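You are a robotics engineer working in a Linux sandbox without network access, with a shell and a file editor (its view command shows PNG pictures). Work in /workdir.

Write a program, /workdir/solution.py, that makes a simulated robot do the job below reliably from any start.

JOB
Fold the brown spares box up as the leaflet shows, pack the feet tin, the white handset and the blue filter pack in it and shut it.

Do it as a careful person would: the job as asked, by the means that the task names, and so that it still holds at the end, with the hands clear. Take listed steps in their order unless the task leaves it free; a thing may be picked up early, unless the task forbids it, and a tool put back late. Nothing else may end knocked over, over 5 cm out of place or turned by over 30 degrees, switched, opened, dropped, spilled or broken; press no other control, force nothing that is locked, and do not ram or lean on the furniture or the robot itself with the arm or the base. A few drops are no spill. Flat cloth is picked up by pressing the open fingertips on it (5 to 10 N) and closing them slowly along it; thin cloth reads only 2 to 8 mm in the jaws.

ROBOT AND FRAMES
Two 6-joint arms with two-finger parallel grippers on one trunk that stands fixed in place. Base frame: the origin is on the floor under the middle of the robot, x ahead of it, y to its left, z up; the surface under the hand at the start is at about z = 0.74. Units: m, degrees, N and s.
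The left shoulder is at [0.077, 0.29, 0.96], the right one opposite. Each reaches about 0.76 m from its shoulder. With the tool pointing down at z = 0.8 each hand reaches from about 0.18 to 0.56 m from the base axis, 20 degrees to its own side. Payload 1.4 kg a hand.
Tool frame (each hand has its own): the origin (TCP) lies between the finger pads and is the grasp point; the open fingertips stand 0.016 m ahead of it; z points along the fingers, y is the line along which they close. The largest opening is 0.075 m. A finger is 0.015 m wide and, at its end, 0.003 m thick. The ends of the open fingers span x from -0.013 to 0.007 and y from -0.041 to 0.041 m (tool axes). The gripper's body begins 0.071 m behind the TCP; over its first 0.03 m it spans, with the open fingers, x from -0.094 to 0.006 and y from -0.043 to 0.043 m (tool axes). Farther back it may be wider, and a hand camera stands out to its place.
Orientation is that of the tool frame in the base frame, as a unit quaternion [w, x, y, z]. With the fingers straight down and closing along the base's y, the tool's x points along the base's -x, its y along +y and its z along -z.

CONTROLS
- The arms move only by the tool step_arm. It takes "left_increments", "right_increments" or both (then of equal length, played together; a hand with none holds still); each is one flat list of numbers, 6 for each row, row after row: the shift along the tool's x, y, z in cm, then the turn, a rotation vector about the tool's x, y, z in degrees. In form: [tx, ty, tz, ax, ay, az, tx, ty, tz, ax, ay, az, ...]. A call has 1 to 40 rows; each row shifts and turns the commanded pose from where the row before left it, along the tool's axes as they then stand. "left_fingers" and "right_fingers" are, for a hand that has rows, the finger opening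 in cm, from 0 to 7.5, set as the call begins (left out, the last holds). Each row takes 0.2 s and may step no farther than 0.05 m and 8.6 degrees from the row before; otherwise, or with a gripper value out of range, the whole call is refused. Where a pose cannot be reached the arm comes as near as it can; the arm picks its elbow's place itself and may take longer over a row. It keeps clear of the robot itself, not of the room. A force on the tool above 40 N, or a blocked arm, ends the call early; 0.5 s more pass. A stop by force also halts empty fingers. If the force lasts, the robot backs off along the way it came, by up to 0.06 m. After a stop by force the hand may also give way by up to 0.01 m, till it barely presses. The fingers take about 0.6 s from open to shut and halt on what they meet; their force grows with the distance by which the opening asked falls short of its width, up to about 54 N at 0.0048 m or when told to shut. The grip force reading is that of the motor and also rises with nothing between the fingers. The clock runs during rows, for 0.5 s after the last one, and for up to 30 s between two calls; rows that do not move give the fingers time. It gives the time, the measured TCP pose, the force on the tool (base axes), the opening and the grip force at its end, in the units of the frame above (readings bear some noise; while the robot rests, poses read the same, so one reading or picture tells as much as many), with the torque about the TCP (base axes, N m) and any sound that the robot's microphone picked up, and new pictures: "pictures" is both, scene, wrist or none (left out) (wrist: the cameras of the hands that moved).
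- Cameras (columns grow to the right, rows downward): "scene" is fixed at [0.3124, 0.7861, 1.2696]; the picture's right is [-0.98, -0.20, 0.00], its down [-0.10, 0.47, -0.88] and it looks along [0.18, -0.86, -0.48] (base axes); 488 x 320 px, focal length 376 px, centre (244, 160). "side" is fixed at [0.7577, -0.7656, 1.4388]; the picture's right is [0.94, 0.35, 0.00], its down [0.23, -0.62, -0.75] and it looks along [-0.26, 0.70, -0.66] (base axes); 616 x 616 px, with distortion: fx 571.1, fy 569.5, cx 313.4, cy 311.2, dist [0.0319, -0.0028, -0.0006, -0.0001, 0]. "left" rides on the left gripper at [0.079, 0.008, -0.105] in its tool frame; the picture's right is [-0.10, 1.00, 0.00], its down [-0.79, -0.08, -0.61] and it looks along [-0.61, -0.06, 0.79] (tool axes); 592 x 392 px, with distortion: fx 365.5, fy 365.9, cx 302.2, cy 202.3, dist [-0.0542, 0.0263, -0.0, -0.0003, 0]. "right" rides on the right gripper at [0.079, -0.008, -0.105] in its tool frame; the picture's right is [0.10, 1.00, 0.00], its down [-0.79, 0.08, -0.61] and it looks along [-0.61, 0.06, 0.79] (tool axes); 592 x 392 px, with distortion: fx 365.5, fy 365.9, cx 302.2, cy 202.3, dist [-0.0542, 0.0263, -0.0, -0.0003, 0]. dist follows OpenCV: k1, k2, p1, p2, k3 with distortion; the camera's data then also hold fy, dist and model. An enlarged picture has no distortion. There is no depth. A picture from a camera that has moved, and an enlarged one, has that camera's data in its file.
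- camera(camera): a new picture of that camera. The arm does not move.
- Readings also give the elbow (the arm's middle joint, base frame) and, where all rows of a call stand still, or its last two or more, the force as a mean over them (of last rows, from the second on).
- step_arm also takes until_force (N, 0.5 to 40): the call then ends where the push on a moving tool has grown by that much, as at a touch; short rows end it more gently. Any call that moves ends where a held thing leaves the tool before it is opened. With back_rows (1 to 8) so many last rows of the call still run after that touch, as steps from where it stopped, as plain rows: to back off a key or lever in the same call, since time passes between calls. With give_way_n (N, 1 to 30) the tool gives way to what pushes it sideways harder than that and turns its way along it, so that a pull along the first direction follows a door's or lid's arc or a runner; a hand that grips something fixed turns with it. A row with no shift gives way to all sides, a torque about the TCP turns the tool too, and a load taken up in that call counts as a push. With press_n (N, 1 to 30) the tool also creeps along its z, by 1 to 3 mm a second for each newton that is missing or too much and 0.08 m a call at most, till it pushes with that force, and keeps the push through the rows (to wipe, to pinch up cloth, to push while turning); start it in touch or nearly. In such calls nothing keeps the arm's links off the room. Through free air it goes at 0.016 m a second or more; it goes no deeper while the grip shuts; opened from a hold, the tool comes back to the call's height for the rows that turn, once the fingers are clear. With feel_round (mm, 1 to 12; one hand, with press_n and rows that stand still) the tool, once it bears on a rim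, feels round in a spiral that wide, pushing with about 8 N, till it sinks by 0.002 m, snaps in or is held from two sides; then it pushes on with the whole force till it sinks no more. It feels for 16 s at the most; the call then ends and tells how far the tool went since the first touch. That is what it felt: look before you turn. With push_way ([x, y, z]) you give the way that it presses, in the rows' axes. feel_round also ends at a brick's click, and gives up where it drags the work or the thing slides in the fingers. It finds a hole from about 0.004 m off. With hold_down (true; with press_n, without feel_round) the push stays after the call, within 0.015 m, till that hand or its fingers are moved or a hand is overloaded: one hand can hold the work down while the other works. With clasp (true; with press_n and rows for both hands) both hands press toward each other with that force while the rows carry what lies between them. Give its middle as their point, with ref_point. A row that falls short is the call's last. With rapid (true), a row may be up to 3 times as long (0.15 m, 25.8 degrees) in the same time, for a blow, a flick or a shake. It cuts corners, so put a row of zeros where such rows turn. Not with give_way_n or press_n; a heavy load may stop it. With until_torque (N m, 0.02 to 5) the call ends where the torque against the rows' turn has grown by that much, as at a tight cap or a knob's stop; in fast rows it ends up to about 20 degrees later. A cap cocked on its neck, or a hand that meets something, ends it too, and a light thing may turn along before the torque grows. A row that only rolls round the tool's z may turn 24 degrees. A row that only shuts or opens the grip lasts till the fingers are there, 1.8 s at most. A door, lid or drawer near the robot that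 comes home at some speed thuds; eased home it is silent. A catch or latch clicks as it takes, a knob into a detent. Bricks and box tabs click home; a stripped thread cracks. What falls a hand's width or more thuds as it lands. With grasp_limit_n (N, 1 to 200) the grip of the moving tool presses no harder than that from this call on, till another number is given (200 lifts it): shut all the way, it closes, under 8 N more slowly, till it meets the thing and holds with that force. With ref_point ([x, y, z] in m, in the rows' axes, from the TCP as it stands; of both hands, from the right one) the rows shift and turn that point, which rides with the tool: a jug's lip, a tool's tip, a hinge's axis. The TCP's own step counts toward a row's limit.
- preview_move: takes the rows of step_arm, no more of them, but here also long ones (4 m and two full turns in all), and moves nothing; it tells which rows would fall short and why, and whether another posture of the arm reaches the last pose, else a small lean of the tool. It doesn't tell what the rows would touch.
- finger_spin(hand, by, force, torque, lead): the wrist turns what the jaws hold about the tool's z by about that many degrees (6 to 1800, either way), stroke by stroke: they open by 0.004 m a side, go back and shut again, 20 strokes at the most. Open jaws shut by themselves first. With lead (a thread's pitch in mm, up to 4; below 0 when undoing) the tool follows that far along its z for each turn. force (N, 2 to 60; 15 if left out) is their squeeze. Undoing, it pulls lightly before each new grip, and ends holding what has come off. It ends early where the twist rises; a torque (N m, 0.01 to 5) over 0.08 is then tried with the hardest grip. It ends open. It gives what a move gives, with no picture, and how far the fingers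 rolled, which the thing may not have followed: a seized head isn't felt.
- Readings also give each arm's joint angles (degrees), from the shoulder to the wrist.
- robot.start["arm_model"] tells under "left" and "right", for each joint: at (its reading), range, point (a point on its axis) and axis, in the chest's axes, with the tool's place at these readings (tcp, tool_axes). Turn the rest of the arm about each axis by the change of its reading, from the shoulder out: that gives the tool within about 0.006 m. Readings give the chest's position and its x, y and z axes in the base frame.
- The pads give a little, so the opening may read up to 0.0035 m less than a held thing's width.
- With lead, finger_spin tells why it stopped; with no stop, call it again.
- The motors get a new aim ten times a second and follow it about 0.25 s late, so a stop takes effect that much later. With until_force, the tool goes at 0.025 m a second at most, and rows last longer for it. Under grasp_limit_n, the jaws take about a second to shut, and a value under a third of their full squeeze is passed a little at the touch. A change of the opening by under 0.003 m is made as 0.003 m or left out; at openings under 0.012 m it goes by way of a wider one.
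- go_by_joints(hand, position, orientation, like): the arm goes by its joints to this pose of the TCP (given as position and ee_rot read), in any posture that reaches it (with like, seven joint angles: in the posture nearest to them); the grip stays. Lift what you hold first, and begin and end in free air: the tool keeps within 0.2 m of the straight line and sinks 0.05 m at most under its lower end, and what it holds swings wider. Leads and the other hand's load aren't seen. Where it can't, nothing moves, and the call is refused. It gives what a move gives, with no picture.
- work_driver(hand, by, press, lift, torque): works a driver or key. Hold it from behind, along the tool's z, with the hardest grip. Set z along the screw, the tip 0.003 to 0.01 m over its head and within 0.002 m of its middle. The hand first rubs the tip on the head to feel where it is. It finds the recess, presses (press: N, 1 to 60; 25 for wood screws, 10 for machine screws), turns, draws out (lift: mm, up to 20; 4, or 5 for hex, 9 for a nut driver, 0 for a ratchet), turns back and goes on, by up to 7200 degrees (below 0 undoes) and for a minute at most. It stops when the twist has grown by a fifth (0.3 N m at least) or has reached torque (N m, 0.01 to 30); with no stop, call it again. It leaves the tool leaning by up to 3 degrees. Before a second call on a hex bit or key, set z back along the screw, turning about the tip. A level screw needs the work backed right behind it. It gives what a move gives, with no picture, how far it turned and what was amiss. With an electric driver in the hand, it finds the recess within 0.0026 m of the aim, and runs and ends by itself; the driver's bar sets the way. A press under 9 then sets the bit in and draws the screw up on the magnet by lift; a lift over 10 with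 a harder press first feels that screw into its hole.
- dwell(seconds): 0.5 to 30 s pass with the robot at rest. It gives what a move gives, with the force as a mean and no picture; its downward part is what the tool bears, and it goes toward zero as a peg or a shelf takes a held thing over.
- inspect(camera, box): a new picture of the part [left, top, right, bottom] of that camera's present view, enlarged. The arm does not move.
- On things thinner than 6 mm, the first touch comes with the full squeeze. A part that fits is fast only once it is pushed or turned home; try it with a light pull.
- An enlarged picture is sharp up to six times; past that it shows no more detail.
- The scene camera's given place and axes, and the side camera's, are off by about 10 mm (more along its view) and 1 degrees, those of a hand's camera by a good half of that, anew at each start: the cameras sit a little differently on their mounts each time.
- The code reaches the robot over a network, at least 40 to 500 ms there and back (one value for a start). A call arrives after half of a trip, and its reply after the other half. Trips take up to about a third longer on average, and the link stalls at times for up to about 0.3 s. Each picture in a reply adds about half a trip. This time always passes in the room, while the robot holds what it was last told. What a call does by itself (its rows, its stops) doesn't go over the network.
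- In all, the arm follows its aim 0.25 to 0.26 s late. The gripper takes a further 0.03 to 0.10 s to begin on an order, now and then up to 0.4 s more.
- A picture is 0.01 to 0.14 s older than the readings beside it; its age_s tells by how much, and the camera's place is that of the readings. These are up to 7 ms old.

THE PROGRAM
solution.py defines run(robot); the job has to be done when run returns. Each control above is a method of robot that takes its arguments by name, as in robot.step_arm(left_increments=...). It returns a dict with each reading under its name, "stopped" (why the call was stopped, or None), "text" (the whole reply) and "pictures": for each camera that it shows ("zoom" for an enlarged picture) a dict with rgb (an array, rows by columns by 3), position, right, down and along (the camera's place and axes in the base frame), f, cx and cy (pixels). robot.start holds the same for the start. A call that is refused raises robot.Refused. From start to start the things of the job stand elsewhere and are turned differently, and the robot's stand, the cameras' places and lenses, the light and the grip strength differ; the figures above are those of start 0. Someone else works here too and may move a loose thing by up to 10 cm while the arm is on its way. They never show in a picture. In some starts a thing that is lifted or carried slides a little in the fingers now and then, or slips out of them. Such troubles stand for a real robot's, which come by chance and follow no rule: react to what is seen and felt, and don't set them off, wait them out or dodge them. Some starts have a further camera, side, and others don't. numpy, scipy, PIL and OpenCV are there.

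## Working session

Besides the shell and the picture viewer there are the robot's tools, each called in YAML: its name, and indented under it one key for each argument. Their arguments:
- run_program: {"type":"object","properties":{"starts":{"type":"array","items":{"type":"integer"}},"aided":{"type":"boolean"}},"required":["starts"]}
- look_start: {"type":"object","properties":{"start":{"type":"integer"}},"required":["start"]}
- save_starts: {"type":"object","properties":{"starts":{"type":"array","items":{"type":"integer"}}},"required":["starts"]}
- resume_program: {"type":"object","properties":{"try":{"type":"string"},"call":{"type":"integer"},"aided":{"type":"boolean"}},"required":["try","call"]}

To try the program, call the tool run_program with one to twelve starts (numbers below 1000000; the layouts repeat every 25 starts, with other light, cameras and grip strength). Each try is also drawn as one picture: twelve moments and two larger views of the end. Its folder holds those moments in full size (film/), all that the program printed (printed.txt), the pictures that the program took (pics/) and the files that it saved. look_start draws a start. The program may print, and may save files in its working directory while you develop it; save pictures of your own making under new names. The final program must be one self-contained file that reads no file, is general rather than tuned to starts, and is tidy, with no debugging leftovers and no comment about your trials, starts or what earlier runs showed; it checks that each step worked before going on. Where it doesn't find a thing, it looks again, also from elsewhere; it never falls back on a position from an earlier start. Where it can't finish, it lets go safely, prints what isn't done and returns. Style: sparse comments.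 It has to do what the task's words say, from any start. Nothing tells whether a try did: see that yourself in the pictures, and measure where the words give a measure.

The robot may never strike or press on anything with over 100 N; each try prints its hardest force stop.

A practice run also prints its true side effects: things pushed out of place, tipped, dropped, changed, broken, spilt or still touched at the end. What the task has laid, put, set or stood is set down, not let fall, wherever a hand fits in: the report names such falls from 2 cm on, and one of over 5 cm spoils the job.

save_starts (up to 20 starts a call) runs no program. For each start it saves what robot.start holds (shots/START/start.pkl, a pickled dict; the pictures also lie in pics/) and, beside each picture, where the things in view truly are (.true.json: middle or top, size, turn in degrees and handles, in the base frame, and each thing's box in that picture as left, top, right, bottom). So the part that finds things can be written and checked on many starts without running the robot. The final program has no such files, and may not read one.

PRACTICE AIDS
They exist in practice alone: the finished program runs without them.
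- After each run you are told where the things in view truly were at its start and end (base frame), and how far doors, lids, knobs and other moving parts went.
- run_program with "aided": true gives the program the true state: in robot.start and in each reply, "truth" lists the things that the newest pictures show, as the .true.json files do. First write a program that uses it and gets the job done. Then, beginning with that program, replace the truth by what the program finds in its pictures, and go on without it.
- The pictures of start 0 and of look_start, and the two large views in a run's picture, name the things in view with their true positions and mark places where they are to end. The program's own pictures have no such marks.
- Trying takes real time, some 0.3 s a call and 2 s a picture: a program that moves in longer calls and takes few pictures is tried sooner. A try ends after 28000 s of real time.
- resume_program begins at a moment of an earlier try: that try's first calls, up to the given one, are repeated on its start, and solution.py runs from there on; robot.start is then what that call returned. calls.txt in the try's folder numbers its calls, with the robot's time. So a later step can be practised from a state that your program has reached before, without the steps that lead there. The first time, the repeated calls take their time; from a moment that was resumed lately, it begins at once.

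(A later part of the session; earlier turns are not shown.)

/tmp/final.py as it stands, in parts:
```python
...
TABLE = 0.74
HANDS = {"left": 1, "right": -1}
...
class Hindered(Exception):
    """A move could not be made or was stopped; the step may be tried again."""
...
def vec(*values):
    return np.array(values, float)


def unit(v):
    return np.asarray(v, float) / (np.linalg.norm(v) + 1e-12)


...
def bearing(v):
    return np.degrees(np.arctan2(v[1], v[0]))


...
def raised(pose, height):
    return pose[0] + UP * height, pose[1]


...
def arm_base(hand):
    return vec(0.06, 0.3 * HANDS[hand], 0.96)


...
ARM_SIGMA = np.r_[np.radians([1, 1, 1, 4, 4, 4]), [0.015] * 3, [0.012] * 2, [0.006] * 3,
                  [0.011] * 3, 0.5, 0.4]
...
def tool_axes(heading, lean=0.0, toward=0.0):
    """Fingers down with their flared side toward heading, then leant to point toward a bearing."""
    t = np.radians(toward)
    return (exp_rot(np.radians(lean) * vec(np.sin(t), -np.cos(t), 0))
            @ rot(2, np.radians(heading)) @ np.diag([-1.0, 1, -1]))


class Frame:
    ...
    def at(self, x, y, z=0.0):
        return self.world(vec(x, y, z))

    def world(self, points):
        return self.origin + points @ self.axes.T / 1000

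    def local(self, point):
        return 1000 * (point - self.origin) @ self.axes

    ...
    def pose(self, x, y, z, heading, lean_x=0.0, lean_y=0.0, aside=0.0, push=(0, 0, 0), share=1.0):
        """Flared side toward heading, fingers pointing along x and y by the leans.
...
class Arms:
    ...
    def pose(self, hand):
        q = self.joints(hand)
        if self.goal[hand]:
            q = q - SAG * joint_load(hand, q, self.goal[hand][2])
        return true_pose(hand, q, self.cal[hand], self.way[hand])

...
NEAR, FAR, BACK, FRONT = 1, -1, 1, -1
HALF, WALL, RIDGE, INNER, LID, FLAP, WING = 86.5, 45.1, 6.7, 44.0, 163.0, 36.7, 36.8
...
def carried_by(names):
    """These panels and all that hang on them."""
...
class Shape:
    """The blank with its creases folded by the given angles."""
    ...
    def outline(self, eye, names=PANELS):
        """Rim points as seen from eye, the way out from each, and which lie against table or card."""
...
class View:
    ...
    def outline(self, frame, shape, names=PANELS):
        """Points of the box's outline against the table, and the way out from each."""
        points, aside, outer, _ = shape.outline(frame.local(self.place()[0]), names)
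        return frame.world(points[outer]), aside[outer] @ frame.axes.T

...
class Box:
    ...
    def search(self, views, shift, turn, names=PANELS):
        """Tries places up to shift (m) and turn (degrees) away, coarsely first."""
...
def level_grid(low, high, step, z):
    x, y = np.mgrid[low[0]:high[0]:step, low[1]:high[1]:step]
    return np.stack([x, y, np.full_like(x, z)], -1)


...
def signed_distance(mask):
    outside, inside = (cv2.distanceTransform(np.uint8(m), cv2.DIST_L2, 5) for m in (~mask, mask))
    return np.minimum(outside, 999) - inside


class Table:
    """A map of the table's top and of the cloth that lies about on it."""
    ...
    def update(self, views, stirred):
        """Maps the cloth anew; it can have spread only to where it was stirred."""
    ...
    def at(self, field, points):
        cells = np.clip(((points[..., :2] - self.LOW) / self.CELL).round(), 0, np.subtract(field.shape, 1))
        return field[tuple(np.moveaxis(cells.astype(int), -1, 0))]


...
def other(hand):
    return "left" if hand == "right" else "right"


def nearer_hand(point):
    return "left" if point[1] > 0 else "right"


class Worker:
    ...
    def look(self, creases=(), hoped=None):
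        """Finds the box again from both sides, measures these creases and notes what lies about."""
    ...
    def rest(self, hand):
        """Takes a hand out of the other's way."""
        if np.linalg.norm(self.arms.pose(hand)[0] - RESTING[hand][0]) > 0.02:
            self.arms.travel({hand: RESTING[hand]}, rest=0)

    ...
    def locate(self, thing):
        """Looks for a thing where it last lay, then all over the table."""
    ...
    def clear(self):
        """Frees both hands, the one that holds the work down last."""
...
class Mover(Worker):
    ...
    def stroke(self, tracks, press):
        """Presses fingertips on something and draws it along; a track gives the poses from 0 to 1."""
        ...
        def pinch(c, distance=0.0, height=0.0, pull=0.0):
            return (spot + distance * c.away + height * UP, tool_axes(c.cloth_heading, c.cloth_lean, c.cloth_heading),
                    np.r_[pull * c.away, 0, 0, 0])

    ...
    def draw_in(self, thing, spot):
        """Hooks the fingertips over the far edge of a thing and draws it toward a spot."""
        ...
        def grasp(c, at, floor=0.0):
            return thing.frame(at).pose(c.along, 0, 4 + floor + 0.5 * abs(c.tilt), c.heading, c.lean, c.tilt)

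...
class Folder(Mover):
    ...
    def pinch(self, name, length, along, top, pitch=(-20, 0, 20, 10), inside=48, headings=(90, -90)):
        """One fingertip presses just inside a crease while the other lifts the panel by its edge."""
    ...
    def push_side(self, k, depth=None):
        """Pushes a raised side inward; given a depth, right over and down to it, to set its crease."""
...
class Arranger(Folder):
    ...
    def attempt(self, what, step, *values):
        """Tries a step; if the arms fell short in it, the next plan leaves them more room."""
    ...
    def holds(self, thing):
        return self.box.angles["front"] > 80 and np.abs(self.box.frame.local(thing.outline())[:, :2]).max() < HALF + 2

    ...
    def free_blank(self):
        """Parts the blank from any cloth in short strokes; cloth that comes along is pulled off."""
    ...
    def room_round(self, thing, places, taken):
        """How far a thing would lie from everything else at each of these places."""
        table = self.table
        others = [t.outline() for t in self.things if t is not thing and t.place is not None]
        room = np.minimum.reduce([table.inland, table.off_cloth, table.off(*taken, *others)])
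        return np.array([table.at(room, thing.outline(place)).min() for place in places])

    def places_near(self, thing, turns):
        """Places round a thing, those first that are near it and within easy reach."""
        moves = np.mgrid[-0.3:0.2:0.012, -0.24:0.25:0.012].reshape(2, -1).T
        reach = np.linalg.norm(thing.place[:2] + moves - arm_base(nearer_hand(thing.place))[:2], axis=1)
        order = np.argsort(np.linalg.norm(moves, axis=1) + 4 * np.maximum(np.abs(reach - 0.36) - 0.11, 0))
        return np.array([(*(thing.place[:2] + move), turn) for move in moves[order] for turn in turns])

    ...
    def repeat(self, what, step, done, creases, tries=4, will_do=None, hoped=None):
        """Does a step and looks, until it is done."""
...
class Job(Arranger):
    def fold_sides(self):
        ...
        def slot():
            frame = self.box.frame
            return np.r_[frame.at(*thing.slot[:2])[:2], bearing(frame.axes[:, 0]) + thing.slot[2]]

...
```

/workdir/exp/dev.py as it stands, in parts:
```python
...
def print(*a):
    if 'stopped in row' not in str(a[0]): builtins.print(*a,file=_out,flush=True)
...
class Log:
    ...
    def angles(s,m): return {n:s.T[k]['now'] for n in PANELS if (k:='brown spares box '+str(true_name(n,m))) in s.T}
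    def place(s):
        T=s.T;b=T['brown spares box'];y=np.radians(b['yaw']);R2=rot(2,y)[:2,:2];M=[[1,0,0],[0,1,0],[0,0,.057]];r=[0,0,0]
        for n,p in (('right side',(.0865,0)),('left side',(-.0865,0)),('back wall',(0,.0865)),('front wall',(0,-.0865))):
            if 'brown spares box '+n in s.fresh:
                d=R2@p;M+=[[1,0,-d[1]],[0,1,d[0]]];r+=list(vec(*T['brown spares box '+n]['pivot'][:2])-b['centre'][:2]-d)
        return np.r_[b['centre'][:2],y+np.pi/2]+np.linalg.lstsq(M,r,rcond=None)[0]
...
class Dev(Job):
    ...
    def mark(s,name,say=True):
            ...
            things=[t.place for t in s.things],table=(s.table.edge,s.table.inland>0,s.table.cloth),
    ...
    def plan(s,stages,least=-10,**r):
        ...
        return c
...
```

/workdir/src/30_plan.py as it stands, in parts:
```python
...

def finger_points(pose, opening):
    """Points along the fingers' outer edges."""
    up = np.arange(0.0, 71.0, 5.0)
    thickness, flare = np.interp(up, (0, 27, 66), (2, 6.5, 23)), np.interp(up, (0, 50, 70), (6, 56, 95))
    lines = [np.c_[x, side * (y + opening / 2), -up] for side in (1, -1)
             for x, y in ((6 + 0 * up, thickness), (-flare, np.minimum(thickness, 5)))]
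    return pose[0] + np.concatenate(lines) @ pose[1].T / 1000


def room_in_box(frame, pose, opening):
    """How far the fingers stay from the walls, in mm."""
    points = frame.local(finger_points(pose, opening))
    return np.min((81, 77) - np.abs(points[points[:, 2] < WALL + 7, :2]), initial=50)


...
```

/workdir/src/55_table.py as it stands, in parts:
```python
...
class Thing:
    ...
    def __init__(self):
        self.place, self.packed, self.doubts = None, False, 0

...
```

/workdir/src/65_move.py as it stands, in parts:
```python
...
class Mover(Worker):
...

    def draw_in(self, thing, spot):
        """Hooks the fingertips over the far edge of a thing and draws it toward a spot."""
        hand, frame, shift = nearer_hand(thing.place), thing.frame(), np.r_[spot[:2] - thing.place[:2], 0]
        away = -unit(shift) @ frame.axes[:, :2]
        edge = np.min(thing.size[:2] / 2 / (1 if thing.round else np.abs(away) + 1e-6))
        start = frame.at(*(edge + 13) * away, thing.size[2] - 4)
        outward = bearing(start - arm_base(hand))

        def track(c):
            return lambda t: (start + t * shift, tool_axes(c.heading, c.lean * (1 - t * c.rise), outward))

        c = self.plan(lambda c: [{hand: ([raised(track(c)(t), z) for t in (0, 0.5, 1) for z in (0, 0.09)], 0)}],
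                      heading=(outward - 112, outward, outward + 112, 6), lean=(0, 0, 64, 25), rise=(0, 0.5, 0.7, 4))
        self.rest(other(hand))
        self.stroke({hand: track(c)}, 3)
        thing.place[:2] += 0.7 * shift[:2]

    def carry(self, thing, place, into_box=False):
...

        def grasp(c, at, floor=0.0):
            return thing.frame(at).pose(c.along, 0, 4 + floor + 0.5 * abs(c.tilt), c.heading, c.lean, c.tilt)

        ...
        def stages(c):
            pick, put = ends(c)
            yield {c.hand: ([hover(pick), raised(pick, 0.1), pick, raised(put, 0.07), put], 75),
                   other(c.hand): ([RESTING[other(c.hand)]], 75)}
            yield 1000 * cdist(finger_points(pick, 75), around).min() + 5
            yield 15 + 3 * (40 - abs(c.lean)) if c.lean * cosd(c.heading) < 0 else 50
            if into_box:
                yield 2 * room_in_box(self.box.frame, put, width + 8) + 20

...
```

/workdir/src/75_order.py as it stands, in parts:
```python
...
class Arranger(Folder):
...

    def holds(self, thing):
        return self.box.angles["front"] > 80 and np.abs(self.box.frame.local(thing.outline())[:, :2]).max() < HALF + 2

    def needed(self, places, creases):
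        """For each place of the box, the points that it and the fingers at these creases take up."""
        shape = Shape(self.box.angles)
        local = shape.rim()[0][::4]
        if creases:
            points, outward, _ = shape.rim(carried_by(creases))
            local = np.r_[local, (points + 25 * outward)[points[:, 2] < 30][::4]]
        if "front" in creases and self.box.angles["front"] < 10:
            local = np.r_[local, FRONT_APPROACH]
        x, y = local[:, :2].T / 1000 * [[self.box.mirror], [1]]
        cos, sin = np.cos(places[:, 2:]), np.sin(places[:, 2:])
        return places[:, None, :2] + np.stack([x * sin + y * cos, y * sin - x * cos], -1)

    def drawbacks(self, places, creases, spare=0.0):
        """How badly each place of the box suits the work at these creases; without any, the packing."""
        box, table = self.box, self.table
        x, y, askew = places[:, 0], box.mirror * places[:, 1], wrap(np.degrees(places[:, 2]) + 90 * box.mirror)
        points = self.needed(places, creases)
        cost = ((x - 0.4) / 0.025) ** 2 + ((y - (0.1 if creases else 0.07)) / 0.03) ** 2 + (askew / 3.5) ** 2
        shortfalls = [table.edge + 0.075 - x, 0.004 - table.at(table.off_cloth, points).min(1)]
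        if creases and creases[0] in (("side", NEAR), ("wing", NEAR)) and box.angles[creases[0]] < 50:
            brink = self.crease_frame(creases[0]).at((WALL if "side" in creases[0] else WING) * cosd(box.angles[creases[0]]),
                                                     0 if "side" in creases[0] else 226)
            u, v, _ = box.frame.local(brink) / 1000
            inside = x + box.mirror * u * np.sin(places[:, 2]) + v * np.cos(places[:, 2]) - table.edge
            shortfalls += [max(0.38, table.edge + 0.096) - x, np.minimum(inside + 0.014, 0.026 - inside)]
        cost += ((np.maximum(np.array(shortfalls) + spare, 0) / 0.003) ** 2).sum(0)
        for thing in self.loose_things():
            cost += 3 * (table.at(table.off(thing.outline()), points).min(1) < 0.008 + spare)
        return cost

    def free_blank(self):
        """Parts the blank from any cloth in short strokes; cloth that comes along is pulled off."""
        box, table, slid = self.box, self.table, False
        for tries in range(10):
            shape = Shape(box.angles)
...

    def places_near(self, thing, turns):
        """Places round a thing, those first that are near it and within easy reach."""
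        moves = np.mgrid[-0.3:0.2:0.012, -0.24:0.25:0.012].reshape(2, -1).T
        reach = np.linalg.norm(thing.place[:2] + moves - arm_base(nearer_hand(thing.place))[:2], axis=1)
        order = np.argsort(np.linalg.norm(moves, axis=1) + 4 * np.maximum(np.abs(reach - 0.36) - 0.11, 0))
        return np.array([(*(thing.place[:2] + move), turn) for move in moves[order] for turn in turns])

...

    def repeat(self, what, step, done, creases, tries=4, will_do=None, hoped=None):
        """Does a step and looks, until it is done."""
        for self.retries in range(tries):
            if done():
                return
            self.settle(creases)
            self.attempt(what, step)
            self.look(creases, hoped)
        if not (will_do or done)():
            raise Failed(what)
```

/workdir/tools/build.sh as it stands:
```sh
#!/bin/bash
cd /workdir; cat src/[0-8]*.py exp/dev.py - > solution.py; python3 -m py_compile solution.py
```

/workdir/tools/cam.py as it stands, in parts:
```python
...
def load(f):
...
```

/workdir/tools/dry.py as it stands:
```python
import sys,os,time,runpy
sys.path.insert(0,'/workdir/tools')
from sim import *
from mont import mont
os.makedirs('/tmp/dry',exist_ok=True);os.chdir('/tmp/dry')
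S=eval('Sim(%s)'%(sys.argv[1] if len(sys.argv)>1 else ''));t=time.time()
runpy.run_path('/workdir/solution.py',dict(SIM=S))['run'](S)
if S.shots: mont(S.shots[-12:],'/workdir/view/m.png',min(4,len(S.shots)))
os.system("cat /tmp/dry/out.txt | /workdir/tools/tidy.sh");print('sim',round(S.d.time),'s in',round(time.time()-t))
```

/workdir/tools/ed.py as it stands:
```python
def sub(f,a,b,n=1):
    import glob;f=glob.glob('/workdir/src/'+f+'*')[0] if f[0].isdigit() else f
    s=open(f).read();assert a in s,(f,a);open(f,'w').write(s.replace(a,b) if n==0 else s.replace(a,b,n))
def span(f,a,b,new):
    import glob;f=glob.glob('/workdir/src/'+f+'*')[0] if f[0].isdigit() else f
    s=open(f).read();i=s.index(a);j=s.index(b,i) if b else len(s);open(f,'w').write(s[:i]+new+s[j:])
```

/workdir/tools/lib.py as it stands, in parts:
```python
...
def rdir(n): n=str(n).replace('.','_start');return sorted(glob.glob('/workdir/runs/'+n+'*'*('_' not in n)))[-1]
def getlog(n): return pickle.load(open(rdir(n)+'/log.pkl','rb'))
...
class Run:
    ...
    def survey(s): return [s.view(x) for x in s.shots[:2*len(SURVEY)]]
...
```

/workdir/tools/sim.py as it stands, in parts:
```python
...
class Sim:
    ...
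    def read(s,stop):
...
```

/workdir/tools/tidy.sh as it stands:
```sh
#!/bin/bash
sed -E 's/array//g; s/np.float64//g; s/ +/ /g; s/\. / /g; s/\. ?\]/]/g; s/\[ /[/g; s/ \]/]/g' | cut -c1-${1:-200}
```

```bash
cd /workdir; cat src/50_sight.py
```

```text
# ---------------------------------------------------------------- seeing

def band(value, low, high, soft):
    """1 between low and high, fading to 0 over soft."""
    return np.clip(np.minimum(value - low, high - value) / soft + 1, 0, 1)


class View:
    """A picture from a hand's camera, with its colours taken relative to the table's."""

    def __init__(self, arms, hand, picture):
        self.arms, self.hand, self.q, self.way = arms, hand, arms.joints(hand), arms.way[hand].copy()
        self.cal = self.pose = None
        p, R = arms.read_pose(hand)
        axes = np.column_stack([picture[key] for key in ("right", "down", "along")])
        self.mount = R.T @ (picture["position"] - p), R.T @ axes
        self.focal = vec(picture["f"], picture.get("fy", picture["f"]))
        self.centre = vec(picture["cx"], picture["cy"]) - 0.5
        self.lens = picture.get("dist", np.zeros(5))
        red, green, blue = np.log(cv2.GaussianBlur(np.float32(picture["rgb"]), (0, 0), 0.8) + 6).T
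        self.colours = np.stack([(red + green + blue) / 3, red - blue, 2 * green - red - blue]).T.copy()

    def table_colour(self):
        x, y = np.mgrid[0.3:0.65:0.005, -0.4:0.5:0.005]
        colours = self.sample(self.colours, self.pixels(np.stack([x, y, 0 * x + TABLE], -1)))
        colours = colours[colours[..., 0] > 0]
        return np.median(colours[colours[:, 0] >= np.percentile(colours[:, 0], 80)], axis=0)

    def balance(self, table_colour, fingers):
        self.colours -= np.float32(table_colour)
        light, warm, green = self.colours.transpose(2, 0, 1)
        self.brown = band(warm, 0.3, 0.75, 0.12) * band(green, -0.04, 0.2, 0.08) * band(light, -1.7, 1, 0.3)
        self.card = self.brown * band(light, -1.3, 1, 0.3)
        self.table = band(warm, -0.15, 0.14, 0.12) * band(light, -0.9, 1, 0.4)
        self.cloth = band(warm, 0.5, 9, 0.15) * band(green, -9, -0.25, 0.15)
        self.clear = cv2.fillPoly(np.ones_like(self.card), fingers, 0)
        self.card *= self.clear
        self.table *= self.clear

    def mind_floor(self, edge):
        """Beyond the table's edge, what is brown but dark is floor rather than card."""
        eye, axes = self.place()
        a, b, c = cross(vec(0, 1, 0), vec(edge, 0, TABLE) - eye) @ axes
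        v, u = np.indices(self.card.shape)
        beyond = a * (u - self.centre[0]) / self.focal[0] + b * (v - self.centre[1]) / self.focal[1] + c > 0
        self.card[beyond] *= band(self.colours[beyond, 0], -0.8, 1, 0.2)

    def place(self, cal=None):
        cal = self.arms.cal[self.hand] if cal is None else cal
        if cal is not self.cal:
            p, R = true_pose(self.hand, self.q, cal, self.way)
            self.cal = cal
            self.pose = p + R @ (self.mount[0] + cal[11:14]), R @ exp_rot(cal[14:17]) @ self.mount[1]
        return self.pose

    def project(self, seen):
        """Pixels of points given in the camera's axes."""
        k1, k2, p1, p2, k3 = self.lens
        x, y = np.moveaxis(seen[..., :2] / np.maximum(seen[..., 2:], 1e-3), -1, 0)
        r2 = np.minimum(x * x + y * y, 2)
        gain = 1 + r2 * (k1 + r2 * (k2 + r2 * k3)) + np.clip(2 * p1 * y + 2 * p2 * x, -0.1, 0.1)
        return np.stack([x * gain + p2 * r2, y * gain + p1 * r2], -1) * self.focal + self.centre

    def pixels(self, points):
        eye, axes = self.place()
        return self.project((points - eye) @ axes)

    @staticmethod
    def sample(image, pixels):
        grid = np.float32(np.clip(pixels, -9, 9999)).reshape(-1, pixels.shape[-2], 2)
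        if grid.size == 0:
            return np.zeros(pixels.shape[:-1] + image.shape[2:])
        values = cv2.remap(image, grid, None, cv2.INTER_LINEAR)
        return values.reshape(pixels.shape[:-1] + image.shape[2:])

    def outline(self, frame, shape, names=PANELS):
        """Points of the box's outline against the table, and the way out from each."""
        points, aside, outer, _ = shape.outline(frame.local(self.place()[0]), names)
        return frame.world(points[outer]), aside[outer] @ frame.axes.T

    def across(self, points, aside, offsets):
        """The pixels on lines across an edge, and the lines' directions."""
        pixels = self.pixels(points)
        normals = self.pixels(points + 0.001 * aside) - pixels
        normals /= np.linalg.norm(normals, axis=1, keepdims=True) + 1e-9
        return pixels[:, None] + offsets[:, None] * normals[:, None], normals

    def pull(self, frame, shape, names, reach):
        """Normal equations for the small motion that lays the outline on the edges seen near it."""
        points, aside = self.outline(frame, shape, names)
        offsets = np.arange(-reach - 3.0, reach + 3.1, 0.5)
        lines, normals = self.across(points, aside, offsets)
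        warm = self.sample(self.colours, lines)[..., 1]
        drop = (warm[:, 4:-8] - warm[:, 8:-4]) * (self.sample(self.card, lines)[:, :-12] > 0.3)
        drop *= self.sample(self.table, lines)[:, 12:] > 0.3
        best = np.argmax(drop * (1 - 0.2 * (offsets[6:-6] / reach) ** 2), axis=1)
        rows = np.nonzero((drop.max(1) > 0.12) & (best > 0) & (best < drop.shape[1] - 1))[0]
        a, b, c = (warm[rows, best[rows] + i + 4] - warm[rows, best[rows] + i + 8] for i in (-1, 0, 1))
        miss = offsets[best[rows] + 6] + np.clip(0.25 * (c - a) / np.maximum(2 * b - a - c, 1e-3), -0.5, 0.5)
        eye, axes = self.place()
        seen = (points[rows] - eye) @ axes
        slope = np.stack([((self.project(seen + step) - self.project(seen)) * normals[rows]).sum(1)
                          for step in 1e-4 * np.eye(3)], 1) / 1e-4
        J = np.c_[slope, np.cross(seen, slope)]
        weight = 0.3 / ((0.25 * reach) ** 2 + miss ** 2)
        return J.T @ (J * weight[:, None]), J.T @ (weight * miss)

    def support(self, frame, shape, names):
        """How well the picture bears out the edges of these panels."""
        points, aside, outer, inner = shape.outline(frame.local(self.place()[0]), names)
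        lines, _ = self.across(frame.world(points), aside @ frame.axes.T, vec(-8, -4, -1.5, 1.5, 4, 8))
        card, brown, clear = (self.sample(image, lines) for image in (self.card, self.brown, self.clear))
        light = self.sample(self.colours, lines)[..., 0]
        inside = brown[:, 2::-1]
        outside = np.maximum(card[:, 3:], brown[:, 3:] * band(light[:, 2::-1] - light[:, 3:], -0.12, 0.12, 0.2))
        against_table = (1.8 * inside * (1 - outside) - 1 + 0.5 * inside * outside) * clear[:, 2::-1] * clear[:, 3:]
        step = np.abs(light[:, 3] - light[:, 2]) - 0.5 * np.abs(light[:, 4] - light[:, 3])
        against_card = (np.clip(step / 0.15, 0, 1) - 0.35 - (1 - brown[:, 1:4].max(1))) * clear[:, 1] * clear[:, 4]
        return against_table[outer].mean(1).sum() + against_card[inner].sum()


def camera_balance(views):
    """The table's colour in a camera, and the outlines of the fingers, which are dark in every view."""
    colour = np.median([view.table_colour() for view in views], axis=0)
    dark = np.percentile([view.colours[..., 0] for view in views], 85, axis=0) < colour[0] - 0.8
    fingers = cv2.dilate(cv2.erode(np.uint8(dark), np.ones((3, 3))), np.ones((11, 11)))
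    return colour, list(cv2.findContours(fingers, cv2.RETR_EXTERNAL, cv2.CHAIN_APPROX_TC89_L1)[0])


VIEW_NOISE = np.diag([0.0003 ** 2] * 3 + [0.001 ** 2] * 3)


class Box:
    """Where the box is believed to lie and how far each crease is folded."""

    def __init__(self):
        self.place, self.mirror = vec(0.42, 0.0, 0.0), 1
        self.angles = dict.fromkeys(PANELS, 0.0)

    @property
    def frame(self):
        return box_frame(*self.place, self.mirror)

    def rim(self, place=None):
        frame = self.frame if place is None else box_frame(*place, self.mirror)
        return frame.world(Shape(self.angles).rim()[0][::3])

    def search(self, views, shift, turn, names=PANELS):
        """Tries places up to shift (m) and turn (degrees) away, coarsely first."""
        shape = Shape(self.angles)
        outlines = [view.outline(self.frame, shape, names) for view in views]

        def scores(moves, margin, stride):
            turns = Rotation.from_rotvec(moves[:, 2:] * UP).as_matrix().transpose(0, 2, 1)
            total = 0.0
            for view, (points, aside) in zip(views, outlines):
                for sign, image in ((-1, view.card - view.table), (1, view.table - view.card)):
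                    probes = (points + sign * margin * aside - self.frame.origin)[::stride] @ turns
                    probes += (self.frame.origin + moves * (1, 1, 0))[:, None]
                    total = total + view.sample(image, view.pixels(probes)).sum(1)
            return total

        def grid(step, shifts, turns):
            cells = np.mgrid[-shifts:shifts + 1, -shifts:shifts + 1, -turns:turns + 1]
            return cells.reshape(3, -1).T * (step, step, step / 0.2)

        step = max(shift / 10, 0.008)
        moves = grid(step, round(shift / step), round(np.radians(turn) * 0.2 / step))
        while True:
            stride = 6 if len(moves) > 2000 else 2
            found = np.concatenate([scores(moves[i:i + 5000], 0.8 * step + 0.002, stride)
                                    for i in range(0, len(moves), 5000)])
            moves, step = moves[np.argsort(-found)[:30]], step / 2
            if step < 0.0012:
                break
            moves = np.unique((moves[:, None] + grid(step, 1, 1)).reshape(-1, 3).round(6), axis=0)
        self.place = self.place + moves[0]

    def refine(self, views, reaches, names=PANELS, arms=None):
        """Lays the outline on the edges; given the arms, it also corrects their calibration."""
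        shape, count = Shape(self.angles), len(ARM_SIGMA) if arms else 0
        slots = {hand: 3 + i * count + np.arange(count) for i, hand in enumerate(HANDS)}
        scale = np.r_[0.05, 0.05, 0.2, ARM_SIGMA[:count]]

        def relative(view, change):
            frame = box_frame(*(self.place + change[:3]), self.mirror)
            eye, axes = view.place(arms.cal[view.hand] + change[3:] if arms else None)
            return axes.T @ (frame.origin - eye), axes.T @ frame.axes

        for reach in reaches:
            H, g = np.eye(3 + 2 * count), np.zeros(3 + 2 * count)
            if arms:
                g[3:] = np.concatenate([-arms.cal[hand] / ARM_SIGMA for hand in HANDS])
            for view in views:
                p0, R0 = relative(view, 0 * scale)
                J = np.zeros((6, len(g)))
                for slot, change in zip(np.r_[0:3, slots[view.hand]], 1e-3 * np.diag(scale)):
                    p, R = relative(view, change)
                    turn = R @ np.linalg.inv(R0)
                    J[:, slot] = 1e3 * np.r_[p - turn @ p0, turn[2, 1], turn[0, 2], turn[1, 0]]
                weight, pull = view.pull(self.frame, shape, names, reach)
                trust = J.T @ np.linalg.inv(np.eye(6) + weight @ VIEW_NOISE)
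                H, g = H + trust @ weight @ J, g + trust @ pull
            change = np.linalg.solve(H, g)
            self.place = self.place + change[:3] * scale[:3]
            for hand in HANDS if arms else ():
                arms.cal[hand] = arms.cal[hand] + change[slots[hand]] * ARM_SIGMA

    def discover(self, views, arms):
        """Finds the flat blank, either way round, and calibrates the arms on it; tells if it fits."""
        self.search(views[12:20], 0.28, 180)
        found = self.place, np.r_[self.frame.at(0, LID + FLAP - RIDGE - INNER)[:2], self.place[2] + np.pi]
        for widest in (40, 70):
            for self.place in found:
                self.mirror = 1 if np.sin(self.place[2]) < 0 else -1
                self.refine(views, (widest, widest, 40, 30, 30, 20, 12, 6, 3, 2, 2), arms=arms)
                if self.agreement(views) > 0.9:
                    return True
                arms.cal = {hand: 0 * ARM_SIGMA for hand in HANDS}
        return False

    def measure(self, views, creases, guesses):
        """Turns one crease after the other, from each guess, to the angles that the pictures bear out."""
        frame = self.frame
        names = set(carried_by(creases) + [PANELS[name].parent for name in creases])

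        def support(angles):
            shape = Shape(angles)
            return sum(view.support(frame, shape, names) for view in views)

        def turned(angles, name, by, carry):
            changed = {**angles, name: angles[name] + by}
            for child in creases:
                if PANELS[child].parent == name and not carry:
                    changed[child] -= by * (PANELS[child].axis @ PANELS[name].axis)
            return changed

        def improved(angles, changes):
            for name in creases:
                scale = 0.5 if name in ("back", "lid") else 1.0
                tried = [turned(angles, name, by * scale, carry) for by in changes
                         for carry in {True, name not in ("front", "ridge", "back", "lid")}]
                angles = max([angles] + [a for a in tried if all(foldable(n, a[n]) for n in creases)], key=support)
            return angles

        best = max((improved(improved({**self.angles, **guess}, range(-20, 21, 4)), range(-124, 125, 4))
                    for guess in guesses), key=support)
        for changes in (range(-12, 13, 2), range(-4, 5), range(-2, 3)):
            best = improved(best, changes)
        self.angles.update(best)

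    def follow(self, views, creases=(), hoped=None, shift=0.024):
        """Finds the box where it has moved to, and how far these creases stand now."""
        steady = [name for name in PANELS if name not in carried_by(creases)]
        self.search(views, shift, 300 * shift, steady)
        self.refine(views, (4, 2), steady)
        if creases:
            self.measure(views, creases, [{}, dict(zip(creases, hoped))] if hoped else [{}])
            self.refine(views, (2,))

    def agreement(self, views):
        """The share of the outline in sight that has card inside it and table outside."""
        shape, right, wrong = Shape(self.angles), 0.0, 0.0
        for view in views:
            lines, _ = view.across(*view.outline(self.frame, shape), vec(-3, 3))
            card, table = view.sample(view.card, lines), view.sample(view.table, lines)
            right += card[:, 0] @ table[:, 1]
            wrong += np.maximum(table[:, 0], card[:, 1]).sum()
        return right / (right + wrong + 10)
```

```bash
cd /workdir; grep -n "\.rim(" src/*.py | cut -c1-150; cat > /tmp/e.py <<'EOF'
exec(open('/workdir/tools/ed.py').read())
sub('30','''def finger_points(pose, opening):
    """Points along the fingers' outer edges."""
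    up = np.arange(0.0, 71.0, 5.0)
    thickness, flare = np.interp(up, (0, 27, 66), (2, 6.5, 23)), np.interp(up, (0, 50, 70), (6, 56, 95))
''','''def finger_section(up):
    """A finger's thickness and flare at a distance from its tip, in mm."""
    return np.interp(up, (0, 27, 66), (2, 6.5, 23)), np.interp(up, (0, 50, 70), (6, 56, 95))


def finger_points(pose, opening):
    """Points along the fingers' outer edges."""
    up = np.arange(0.0, 71.0, 5.0)
    thickness, flare = finger_section(up)
''')
sub('30','''def room_in_box(''','''def room_for_fingers(points, pose, opening):
    """How far the points stay from the fingers and the gap between them, in mm."""
    x, y, z = (1000 * (points - pose[0]) @ pose[1]).T
    thickness, flare = finger_section(-z)
    return np.max([x - 6, -x - flare, np.abs(y) - opening / 2 - thickness, z], axis=0).min(initial=50)


def room_in_box(''')
sub('75','''    def holds(self, thing):
        return self.box.angles["front"] > 80 and np.abs(self.box.frame.local(thing.outline())[:, :2]).max() < HALF + 2

''','')
span('65','    def draw_in(self','        def grasp(c, at','''    def holds(self, thing):
        return self.box.angles["front"] > 80 and np.abs(self.box.frame.local(thing.outline())[:, :2]).max() < HALF + 2

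    def standing_round(self, thing):
        """Points on all else that stands up from the table."""
        points = np.concatenate([self.box.rim(), self.table.heaps]
                                + [t.outline() for t in self.things if t is not thing and t.place is not None])
        return points[points[:, 2] > TABLE + 0.01]

    def draw(self, thing, spot):
        """Draws a thing toward a spot by its edge or, if the fingertips have no room behind it, by its top."""
        hand, frame, shift = nearer_hand(thing.place), thing.frame(), np.r_[spot[:2] - thing.place[:2], 0]
        away, around = -unit(shift) @ frame.axes[:, :2], self.standing_round(thing)
        edge = np.min(thing.size[:2] / 2 / (1 if thing.round else np.abs(away) + 1e-6))
        start, press = frame.at(*(edge + 13) * away, thing.size[2] - 4), 3
        if np.any(cdist([start[:2]], around[:, :2]) < 0.02):
            start, press = frame.at(0, 0, thing.size[2]), 5
        outward = bearing(start - arm_base(hand))

        def track(c):
            return lambda t: (start + t * shift, tool_axes(c.heading, c.lean * (1 - t * c.rise), outward))

        def stages(c):
            poses = [track(c)(t) for t in (0, 0.5, 1)]
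            yield {hand: ([raised(pose, z) for pose in poses for z in (0, 0.09)], 0)}
            yield min(room_for_fingers(around, pose, 0) for pose in poses) + 12

        c = self.plan(stages, heading=(outward - 112, outward, outward + 112, 6), lean=(0, 0, 64, 25), rise=(0, 0.5, 0.7, 4))
        self.rest(other(hand))
        self.stroke({hand: track(c)}, press)
        thing.place[:2] += 0.7 * shift[:2]

    def carry(self, thing, place, into_box=False):
        """Picks a thing up and sets it down at a place."""
        arms, width = self.arms, thing.size[1]
        around, slack = self.standing_round(thing), 20 if self.holds(thing) else 5

''')
sub('65',"yield 1000 * cdist(finger_points(pick, 75), around).min() + 5","yield room_for_fingers(around, pick, 75) + slack")
span('75','    def places_near(self','    def repeat(self','''    def places_near(self, thing, turns, taken):
        """Free places round a thing, those first that are near it, roomy and within easy reach."""
        moves = np.mgrid[-0.3:0.2:0.012, -0.24:0.25:0.012].reshape(2, -1).T
        places = np.array([(*(thing.place[:2] + move), turn) for move in moves for turn in turns])
        way, reach = cdist([thing.place[:2], arm_base(nearer_hand(thing.place))[:2]], places[:, :2])
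        room = self.room_round(thing, places, taken)
        cost = way + 4 * np.maximum(np.abs(reach - 0.36) - 0.11, 0) + 3 * np.maximum(0.042 - room, 0)
        order = np.argsort(cost, kind="stable")
        return places[order[room[order] > 0.02]]

    def fetch(self, thing, place, into_box=False):
        """Carries a thing to a place; if it is too far off or hemmed in to be picked up, draws it clear."""
        try:
            self.carry(thing, place, into_box)
        except Cramped:
            rim = [self.box.rim()]
            places, now = self.places_near(thing, thing.place[2:], rim), self.room_round(thing, [thing.place], rim)[0]
            for t in (0.8, 0.6, 0.4, 0.2):
                room = self.room_round(thing, thing.place + t * (places - thing.place), rim)
                places = places[room > min(now - 0.004 + 0.03 * t, 0.02 * t)]
            if not len(places) or self.holds(thing):
                raise
            self.draw(thing, places[0])

    def park(self, thing, taken):
        places = self.places_near(thing, (thing.place[2], 0), taken)
        if not len(places):
            raise Hindered(f"there is no free place for the {thing.name}")
        self.fetch(thing, places[0])

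''')
span('50','    def rim(self, place=None):','    def search(','''    def rim(self):
        return self.frame.world(Shape(self.angles).rim()[0])

''')
EOF
python3 /tmp/e.py; grep -n "draw_in\|\.rim(" src/*.py exp/dev.py tools/dry.py | cut -c1-160; awk 'length>125{print FILENAME": "FNR}' src/*.py
```

```text
src/40_box.py:108:        points, outward, normals = self.rim(names)
src/50_sight.py:148:        return frame.world(Shape(self.angles).rim()[0][::3])
src/65_move.py:113:        around = np.concatenate([self.box.rim(), self.table.heaps]
src/70_fold.py:345:        halfway = frame.world(Shape({**self.box.angles, "back": 90, "lid": 42}).rim(carried_by(["lid"]))[0])
src/75_order.py:31:        local = shape.rim()[0][::4]
src/75_order.py:33:            points, outward, _ = shape.rim(carried_by(creases))
src/75_order.py:64:            off_blank = table.off(*[box.frame.world(shape.rim([name])[0]) for name in PANELS])
src/75_order.py:127:            places, rim = self.places_near(thing, thing.place[2:]), [self.box.rim()]
src/40_box.py:108:        points, outward, normals = self.rim(names)
src/50_sight.py:147:        return self.frame.world(Shape(self.angles).rim()[0])
src/65_move.py:98:        points = np.concatenate([self.box.rim(), self.table.heaps]
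src/70_fold.py:345:        halfway = frame.world(Shape({**self.box.angles, "back": 90, "lid": 42}).rim(carried_by(["lid"]))[0])
src/75_order.py:28:        local = shape.rim()[0][::4]
src/75_order.py:30:            points, outward, _ = shape.rim(carried_by(creases))
src/75_order.py:61:            off_blank = table.off(*[box.frame.world(shape.rim([name])[0]) for name in PANELS])
src/75_order.py:127:            rim = [self.box.rim()]
```

```bash
cd /workdir; cat > /tmp/e.py <<'EOF'
exec(open('/workdir/tools/ed.py').read())
span('75','    def fetch(self','    def park(self','''    def draw_clear(self, thing):
        rim = [self.box.rim()]
        places, now = self.places_near(thing, thing.place[2:], rim), self.room_round(thing, [thing.place], rim)[0]
        for t in (0.8, 0.6, 0.4, 0.2):
            room = self.room_round(thing, thing.place + t * (places - thing.place), rim)
            places = places[room > min(now - 0.004 + 0.03 * t, 0.02 * t)]
        if not len(places):
            raise Hindered(f"there is no free way for the {thing.name}")
        self.draw(thing, places[0])

    def fetch(self, thing, place, into_box=False):
        """Carries a thing to a place; if it cannot be picked up where it lies, draws it clear instead."""
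        misses = sum(np.linalg.norm(thing.place[:2] - spot) < 0.008 for spot in thing.tried_at)
        thing.tried_at.append(thing.place[:2].copy())
        if misses % 4 < 3 or self.holds(thing):
            try:
                return self.carry(thing, place, into_box)
            except Cramped:
                if self.holds(thing):
                    raise
        self.draw_clear(thing)

''')
sub('75',"return places[order[room[order] > 0.02]]","return places[order[((room > 0.02) & (way > 0.02))[order]]]")
sub('55',"self.place, self.packed, self.doubts = None, False, 0","self.place, self.packed, self.doubts, self.tried_at = None, False, 0, []")
EOF
python3 /tmp/e.py; cat > exp/b5.py <<'EOF'
def body(J):
    c=[t for t in J.R.start['truth'] if t['name']=='brown spares box'][0]['centre']
    if c[0]<.33:
        globals().update(VERBOSE=1,TRACE=('pinch',))
        print('cal')
        J.survey();J.mark('survey');print({h:J.arms.cal[h]/ARM_SIGMA for h in HANDS});J.free_blank();J.fold_sides();J.mark('sides');return
    J.survey();J.mark('survey');J.free_blank()
    A=J.box.angles
    J.repeat("raising a side", lambda: J.pinch(("side", FAR), WALL, (-40, 0, 40, 3), 135), lambda: A["side", FAR] > 50, [("side", FAR)], 14)
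    J.repeat("upright", lambda: J.push_side(FAR,20), lambda: A["side", FAR] > 80, carried_by([("side", FAR)]), 2, lambda: True)
    J.mark('side')
    globals().update(VERBOSE=1)
    order=sorted(J.things,key=lambda t:t.name!='white handset')
    for t in order[:2]:
        J.locate(t);home=t.place.copy();F=J.box.frame
        def at(gap,y): return np.r_[F.at(-HALF-2-gap-t.size[1]/2,y)[:2],bearing(F.axes[:,1])]
        y=-90 if J.box.mirror>0 else 130
        for goal in (at(50,y),):
            for k in range(4):
                J.attempt('carry',J.fetch,t,goal);J.look();J.locate(t)
                if np.hypot(*(t.place-goal)[:2])<.015: break
        for k in range(2):
            if cdist(t.outline()[:,:2],J.standing_round(t)[:,:2]).min()<.009: break
            J.attempt('hem',J.draw,t,at(3,y));J.look();J.locate(t)
        print('GAP',1000*cdist(t.outline()[:,:2],J.standing_round(t)[:,:2]).min())
        for k in range(5):
            J.attempt('back',J.fetch,t,home);J.look();J.locate(t)
            if np.hypot(*(t.place-home)[:2])<.015: print('HOME');break
        J.mark(t.name)
EOF
(echo "LIMIT=19"; cat exp/b5.py) | tools/build.sh; python3 - <<'EOF'
exec(open('/workdir/tools/lib.py').read())
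import zlib,time
m=pickle.loads(zlib.decompress(pickle.load(open(rdir('067.85')+'/marks.pkl','rb'))['creased']))
log=getlog('067.85')
class R:
    start=log[m['call']][2];Refused=KeyError
    def step_arm(s,**k): return dict(s.start,stopped=None)
    def go_by_joints(s,**k): return s.start
J=Job(R());J.arms.cal=m['arms']['cal'];J.box.__dict__.update(m['box'])
t=J.table=Table.__new__(Table);t.points=level_grid(t.LOW,t.HIGH,t.CELL,TABLE);t.edge,top,t.cloth=m['table'];t.inland=t.CELL*signed_distance(~top);t.update([],False)
for th,p in zip(J.things,m['things']): th.place=p
print(J.box.place,[th.place for th in J.things])
F=J.box.frame
def stroke(tr,press):
    for h,f in tr.items(): print('  stroke',h,F.local(f(0)[0]).round(),F.local(f(1)[0]).round(),press)
J.stroke=stroke
def vf(p): print('  pick ok');raise Hindered('x')
J.views_from=vf
for th in J.things:
  keep=th.place.copy()
  for gap,y in ((5,-90),(5,0),(20,0),(30,0),(40,0)):
    th.place=np.r_[F.at(-HALF-2-gap-th.size[1]/2,y)[:2],bearing(F.axes[:,1])];th.tried_at=[];t0=time.time();print(th.name,gap,y)
    try: J.fetch(th,np.r_[F.at(*th.slot[:2])[:2], bearing(F.axes[:, 0]) + th.slot[2]],True)
    except Hindered as e: print('  ',e) if str(e)!='x' else 0
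    print('   %.1fs'%(time.time()-t0))
  th.place=keep
EOF
```

```text
[ 0.4  -0.11  1.57] [array([0.22, 0.35, 0.  ]), array([  0.42,   0.32, 240.  ]), array([  0.63,  -0.33, 168.  ])]
feet tin 5 -90
  pick ok
   0.5s
feet tin 5 0
  pick ok
   0.5s
feet tin 20 0
  stroke right [-136.    0.   24.] [-125. -144.   24.] 5
   0.9s
feet tin 30 0
  stroke right [-146.    0.   24.] [-123. -156.   24.] 5
   0.9s
feet tin 40 0
  stroke right [-156.    0.   24.] [-133. -144.   24.] 5
   0.9s
white handset 5 -90
  pick ok
   0.4s
white handset 5 0
   there is no free way for the white handset
   0.5s
white handset 20 0
  stroke right [-128.   -0.   17.] [-104. -192.   17.] 5
   0.7s
white handset 30 0
  stroke right [-137.    0.   17.] [-126. -180.   17.] 5
   0.7s
white handset 40 0
  stroke right [-148.    0.   17.] [-124. -180.   17.] 5
   0.7s
blue filter pack 5 -90
  pick ok
   0.4s
blue filter pack 5 0
  stroke right [-116.    0.   20.] [-105. -168.   20.] 5
   0.7s
blue filter pack 20 0
  stroke right [-131.    0.   20.] [-132. -168.   20.] 5
   0.7s
blue filter pack 30 0
  stroke right [-141.    0.   20.] [-130. -156.   20.] 5
   0.7s
blue filter pack 40 0
  stroke right [-151.    0.   20.] [-128. -156.   20.] 5
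   0.7s
```

```bash
cd /workdir; cat > /tmp/e.py <<'EOF'
exec(open('/workdir/tools/ed.py').read())
span('75','    def draw_clear(self','    def fetch(self','''    def draw_clear(self, thing):
        """Draws a thing to a free place, if possible by a way that widens as it goes."""
        rim, shares = [self.box.rim()], vec(0.2, 0.4, 0.6, 0.8)
        places, now = self.places_near(thing, thing.place[2:], rim), self.room_round(thing, [thing.place], rim)[0]
        room = np.array([self.room_round(thing, thing.place + t * (places - thing.place), rim) for t in shares]).T
        for widening in (0.03, 0.0):
            free = (room > np.minimum(now - 0.004 + widening * shares, 0.02 * shares)).all(1)
            if free.any():
                return self.draw(thing, places[free][0])
        raise Hindered(f"there is no free way for the {thing.name}")

''')
EOF
python3 /tmp/e.py; (echo "LIMIT=19"; cat exp/b5.py) | tools/build.sh; ls runs/*/marks.pkl | tail -22 | tr '\n' ' '; cat > /tmp/t3.py <<'EOF'
exec(open('/workdir/tools/lib.py').read())
import zlib,time
for run in sys.argv[1:]:
  m=pickle.loads(zlib.decompress(pickle.load(open(rdir(run)+'/marks.pkl','rb'))['creased']))
  log=getlog(run)
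  class R:
    start=log[m['call']][2];Refused=KeyError
    def step_arm(s,**k): return dict(s.start,stopped=None)
    def go_by_joints(s,**k): return s.start
  J=Job(R());J.arms.cal=m['arms']['cal'];J.box.__dict__.update(m['box'])
  t=J.table=Table.__new__(Table);t.points=level_grid(t.LOW,t.HIGH,t.CELL,TABLE);t.edge,top,t.cloth=m['table'];t.inland=t.CELL*signed_distance(~top);t.update([],False)
  for th,p in zip(J.things,m['things']): th.place=p
  print(run,J.box.place,[th.place for th in J.things])
  F=J.box.frame
  def stroke(tr,press):
    for h,f in tr.items(): print(' draw',h[0],F.local(f(0)[0]).round()[:2],(F.local(f(1)[0])-F.local(f(0)[0])).round()[:2],press,end=';')
  J.stroke=stroke
  def vf(p): print(' pick',end=';');raise Hindered('x')
  J.views_from=vf
  for th in J.things:
    keep=th.place.copy();print(th.name,end=': ')
    for gap,y in ((None,0),(5,-90),(5,0),(20,0),(30,0),(40,0)):
      if gap: th.place=np.r_[F.at(-HALF-2-gap-th.size[1]/2,y)[:2],bearing(F.axes[:,1])]
      th.tried_at=[];t0=time.time();print('',gap,y,end='')
      try: J.fetch(th,np.r_[F.at(*th.slot[:2])[:2], bearing(F.axes[:, 0]) + th.slot[2]],True)
      except Hindered as e: print('  ',e,end=';') if str(e)!='x' else 0
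    th.place=keep;print()
EOF
OMP_NUM_THREADS=1 python3 /tmp/t3.py 067.85 061.32 063.122
```

```text
runs/063_start60/marks.pkl runs/064_start25/marks.pkl runs/064_start27/marks.pkl runs/064_start40/marks.pkl runs/064_start44/marks.pkl runs/064_start45/marks.pkl runs/064_start60/marks.pkl runs/066_start102/marks.pkl runs/066_start27/marks.pkl runs/066_start52/marks.pkl runs/066_start69/marks.pkl runs/066_start70/marks.pkl runs/066_start77/marks.pkl runs/066_start85/marks.pkl runs/067_start102/marks.pkl runs/067_start110/marks.pkl runs/067_start27/marks.pkl runs/067_start52/marks.pkl runs/067_start70/marks.pkl runs/067_start77/marks.pkl runs/067_start85/marks.pkl runs/067_start95/marks.pkl 067.85 [ 0.4  -0.11  1.57] [array([0.22, 0.35, 0.  ]), array([  0.42,   0.32, 240.  ]), array([  0.63,  -0.33, 168.  ])]
feet tin:  None 0   the hands have no room there; 5 -90 pick; 5 0 pick; 20 0 draw r [-136.    0.] [  11. -144.] 5; 30 0 draw r [-146.    0.] [  23. -156.] 5; 40 0 draw r [-156.    0.] [  23. -144.] 5;
white handset:  None 0 pick; 5 -90 pick; 5 0 draw r [-113.   -0.] [ -13. -180.] 5; 20 0 draw r [-128.   -0.] [  23. -192.] 5; 30 0 draw r [-137.    0.] [  11. -180.] 5; 40 0 draw r [-148.    0.] [  23. -180.] 5;
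blue filter pack:  None 0 pick; 5 -90 pick; 5 0 draw r [-116.    0.] [  11. -168.] 5; 20 0 draw r [-131.    0.] [  -1. -168.] 5; 30 0 draw r [-141.    0.] [  11. -156.] 5; 40 0 draw r [-151.    0.] [  23. -156.] 5;
061.32 [ 0.39  0.09 -1.61] [array([  0.43,  -0.58, 154.5 ]), array([  0.55,   0.36, 234.  ]), array([ 0.73, -0.32, 78.  ])]
feet tin:  None 0 pick; 5 -90 pick; 5 0 pick; 20 0 pick; 30 0 pick; 40 0 pick;
white handset:  None 0 pick; 5 -90 pick; 5 0 draw l [-112.    0.] [-20. -97.] 5; 20 0 draw l [-121.   70.] [ -8. -96.] 3; 30 0 pick; 40 0 pick;
blue filter pack:  None 0 draw r [-396.  405.] [206. -40.] 3; 5 -90 pick; 5 0 draw l [-110.   48.] [ -18. -145.] 3; 20 0 draw l [-129.   48.] [  -6. -144.] 3; 30 0 pick; 40 0 pick;
063.122 [ 0.42  0.12 -1.53] [array([ 0.35,  0.43, 99.  ]), array([  0.53,   0.38, 198.  ]), array([  0.53,  -0.27, 174.  ])]
feet tin:  None 0 pick; 5 -90 pick; 5 0 pick; 20 0 pick; 30 0 pick; 40 0 pick;
white handset:  None 0 pick; 5 -90 pick; 5 0 draw l [-113.    0.] [ -19. -179.] 5; 20 0 draw l [-129.   70.] [   5. -192.] 3; 30 0 draw l [-144.   70.] [  17. -193.] 3; 40 0 pick;
blue filter pack:  None 0 pick; 5 -90 pick; 5 0 draw l [-111.   48.] [ -18. -155.] 3; 20 0 draw l [-129.   48.] [  -6. -156.] 3; 30 0 pick; 40 0 pick;
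```

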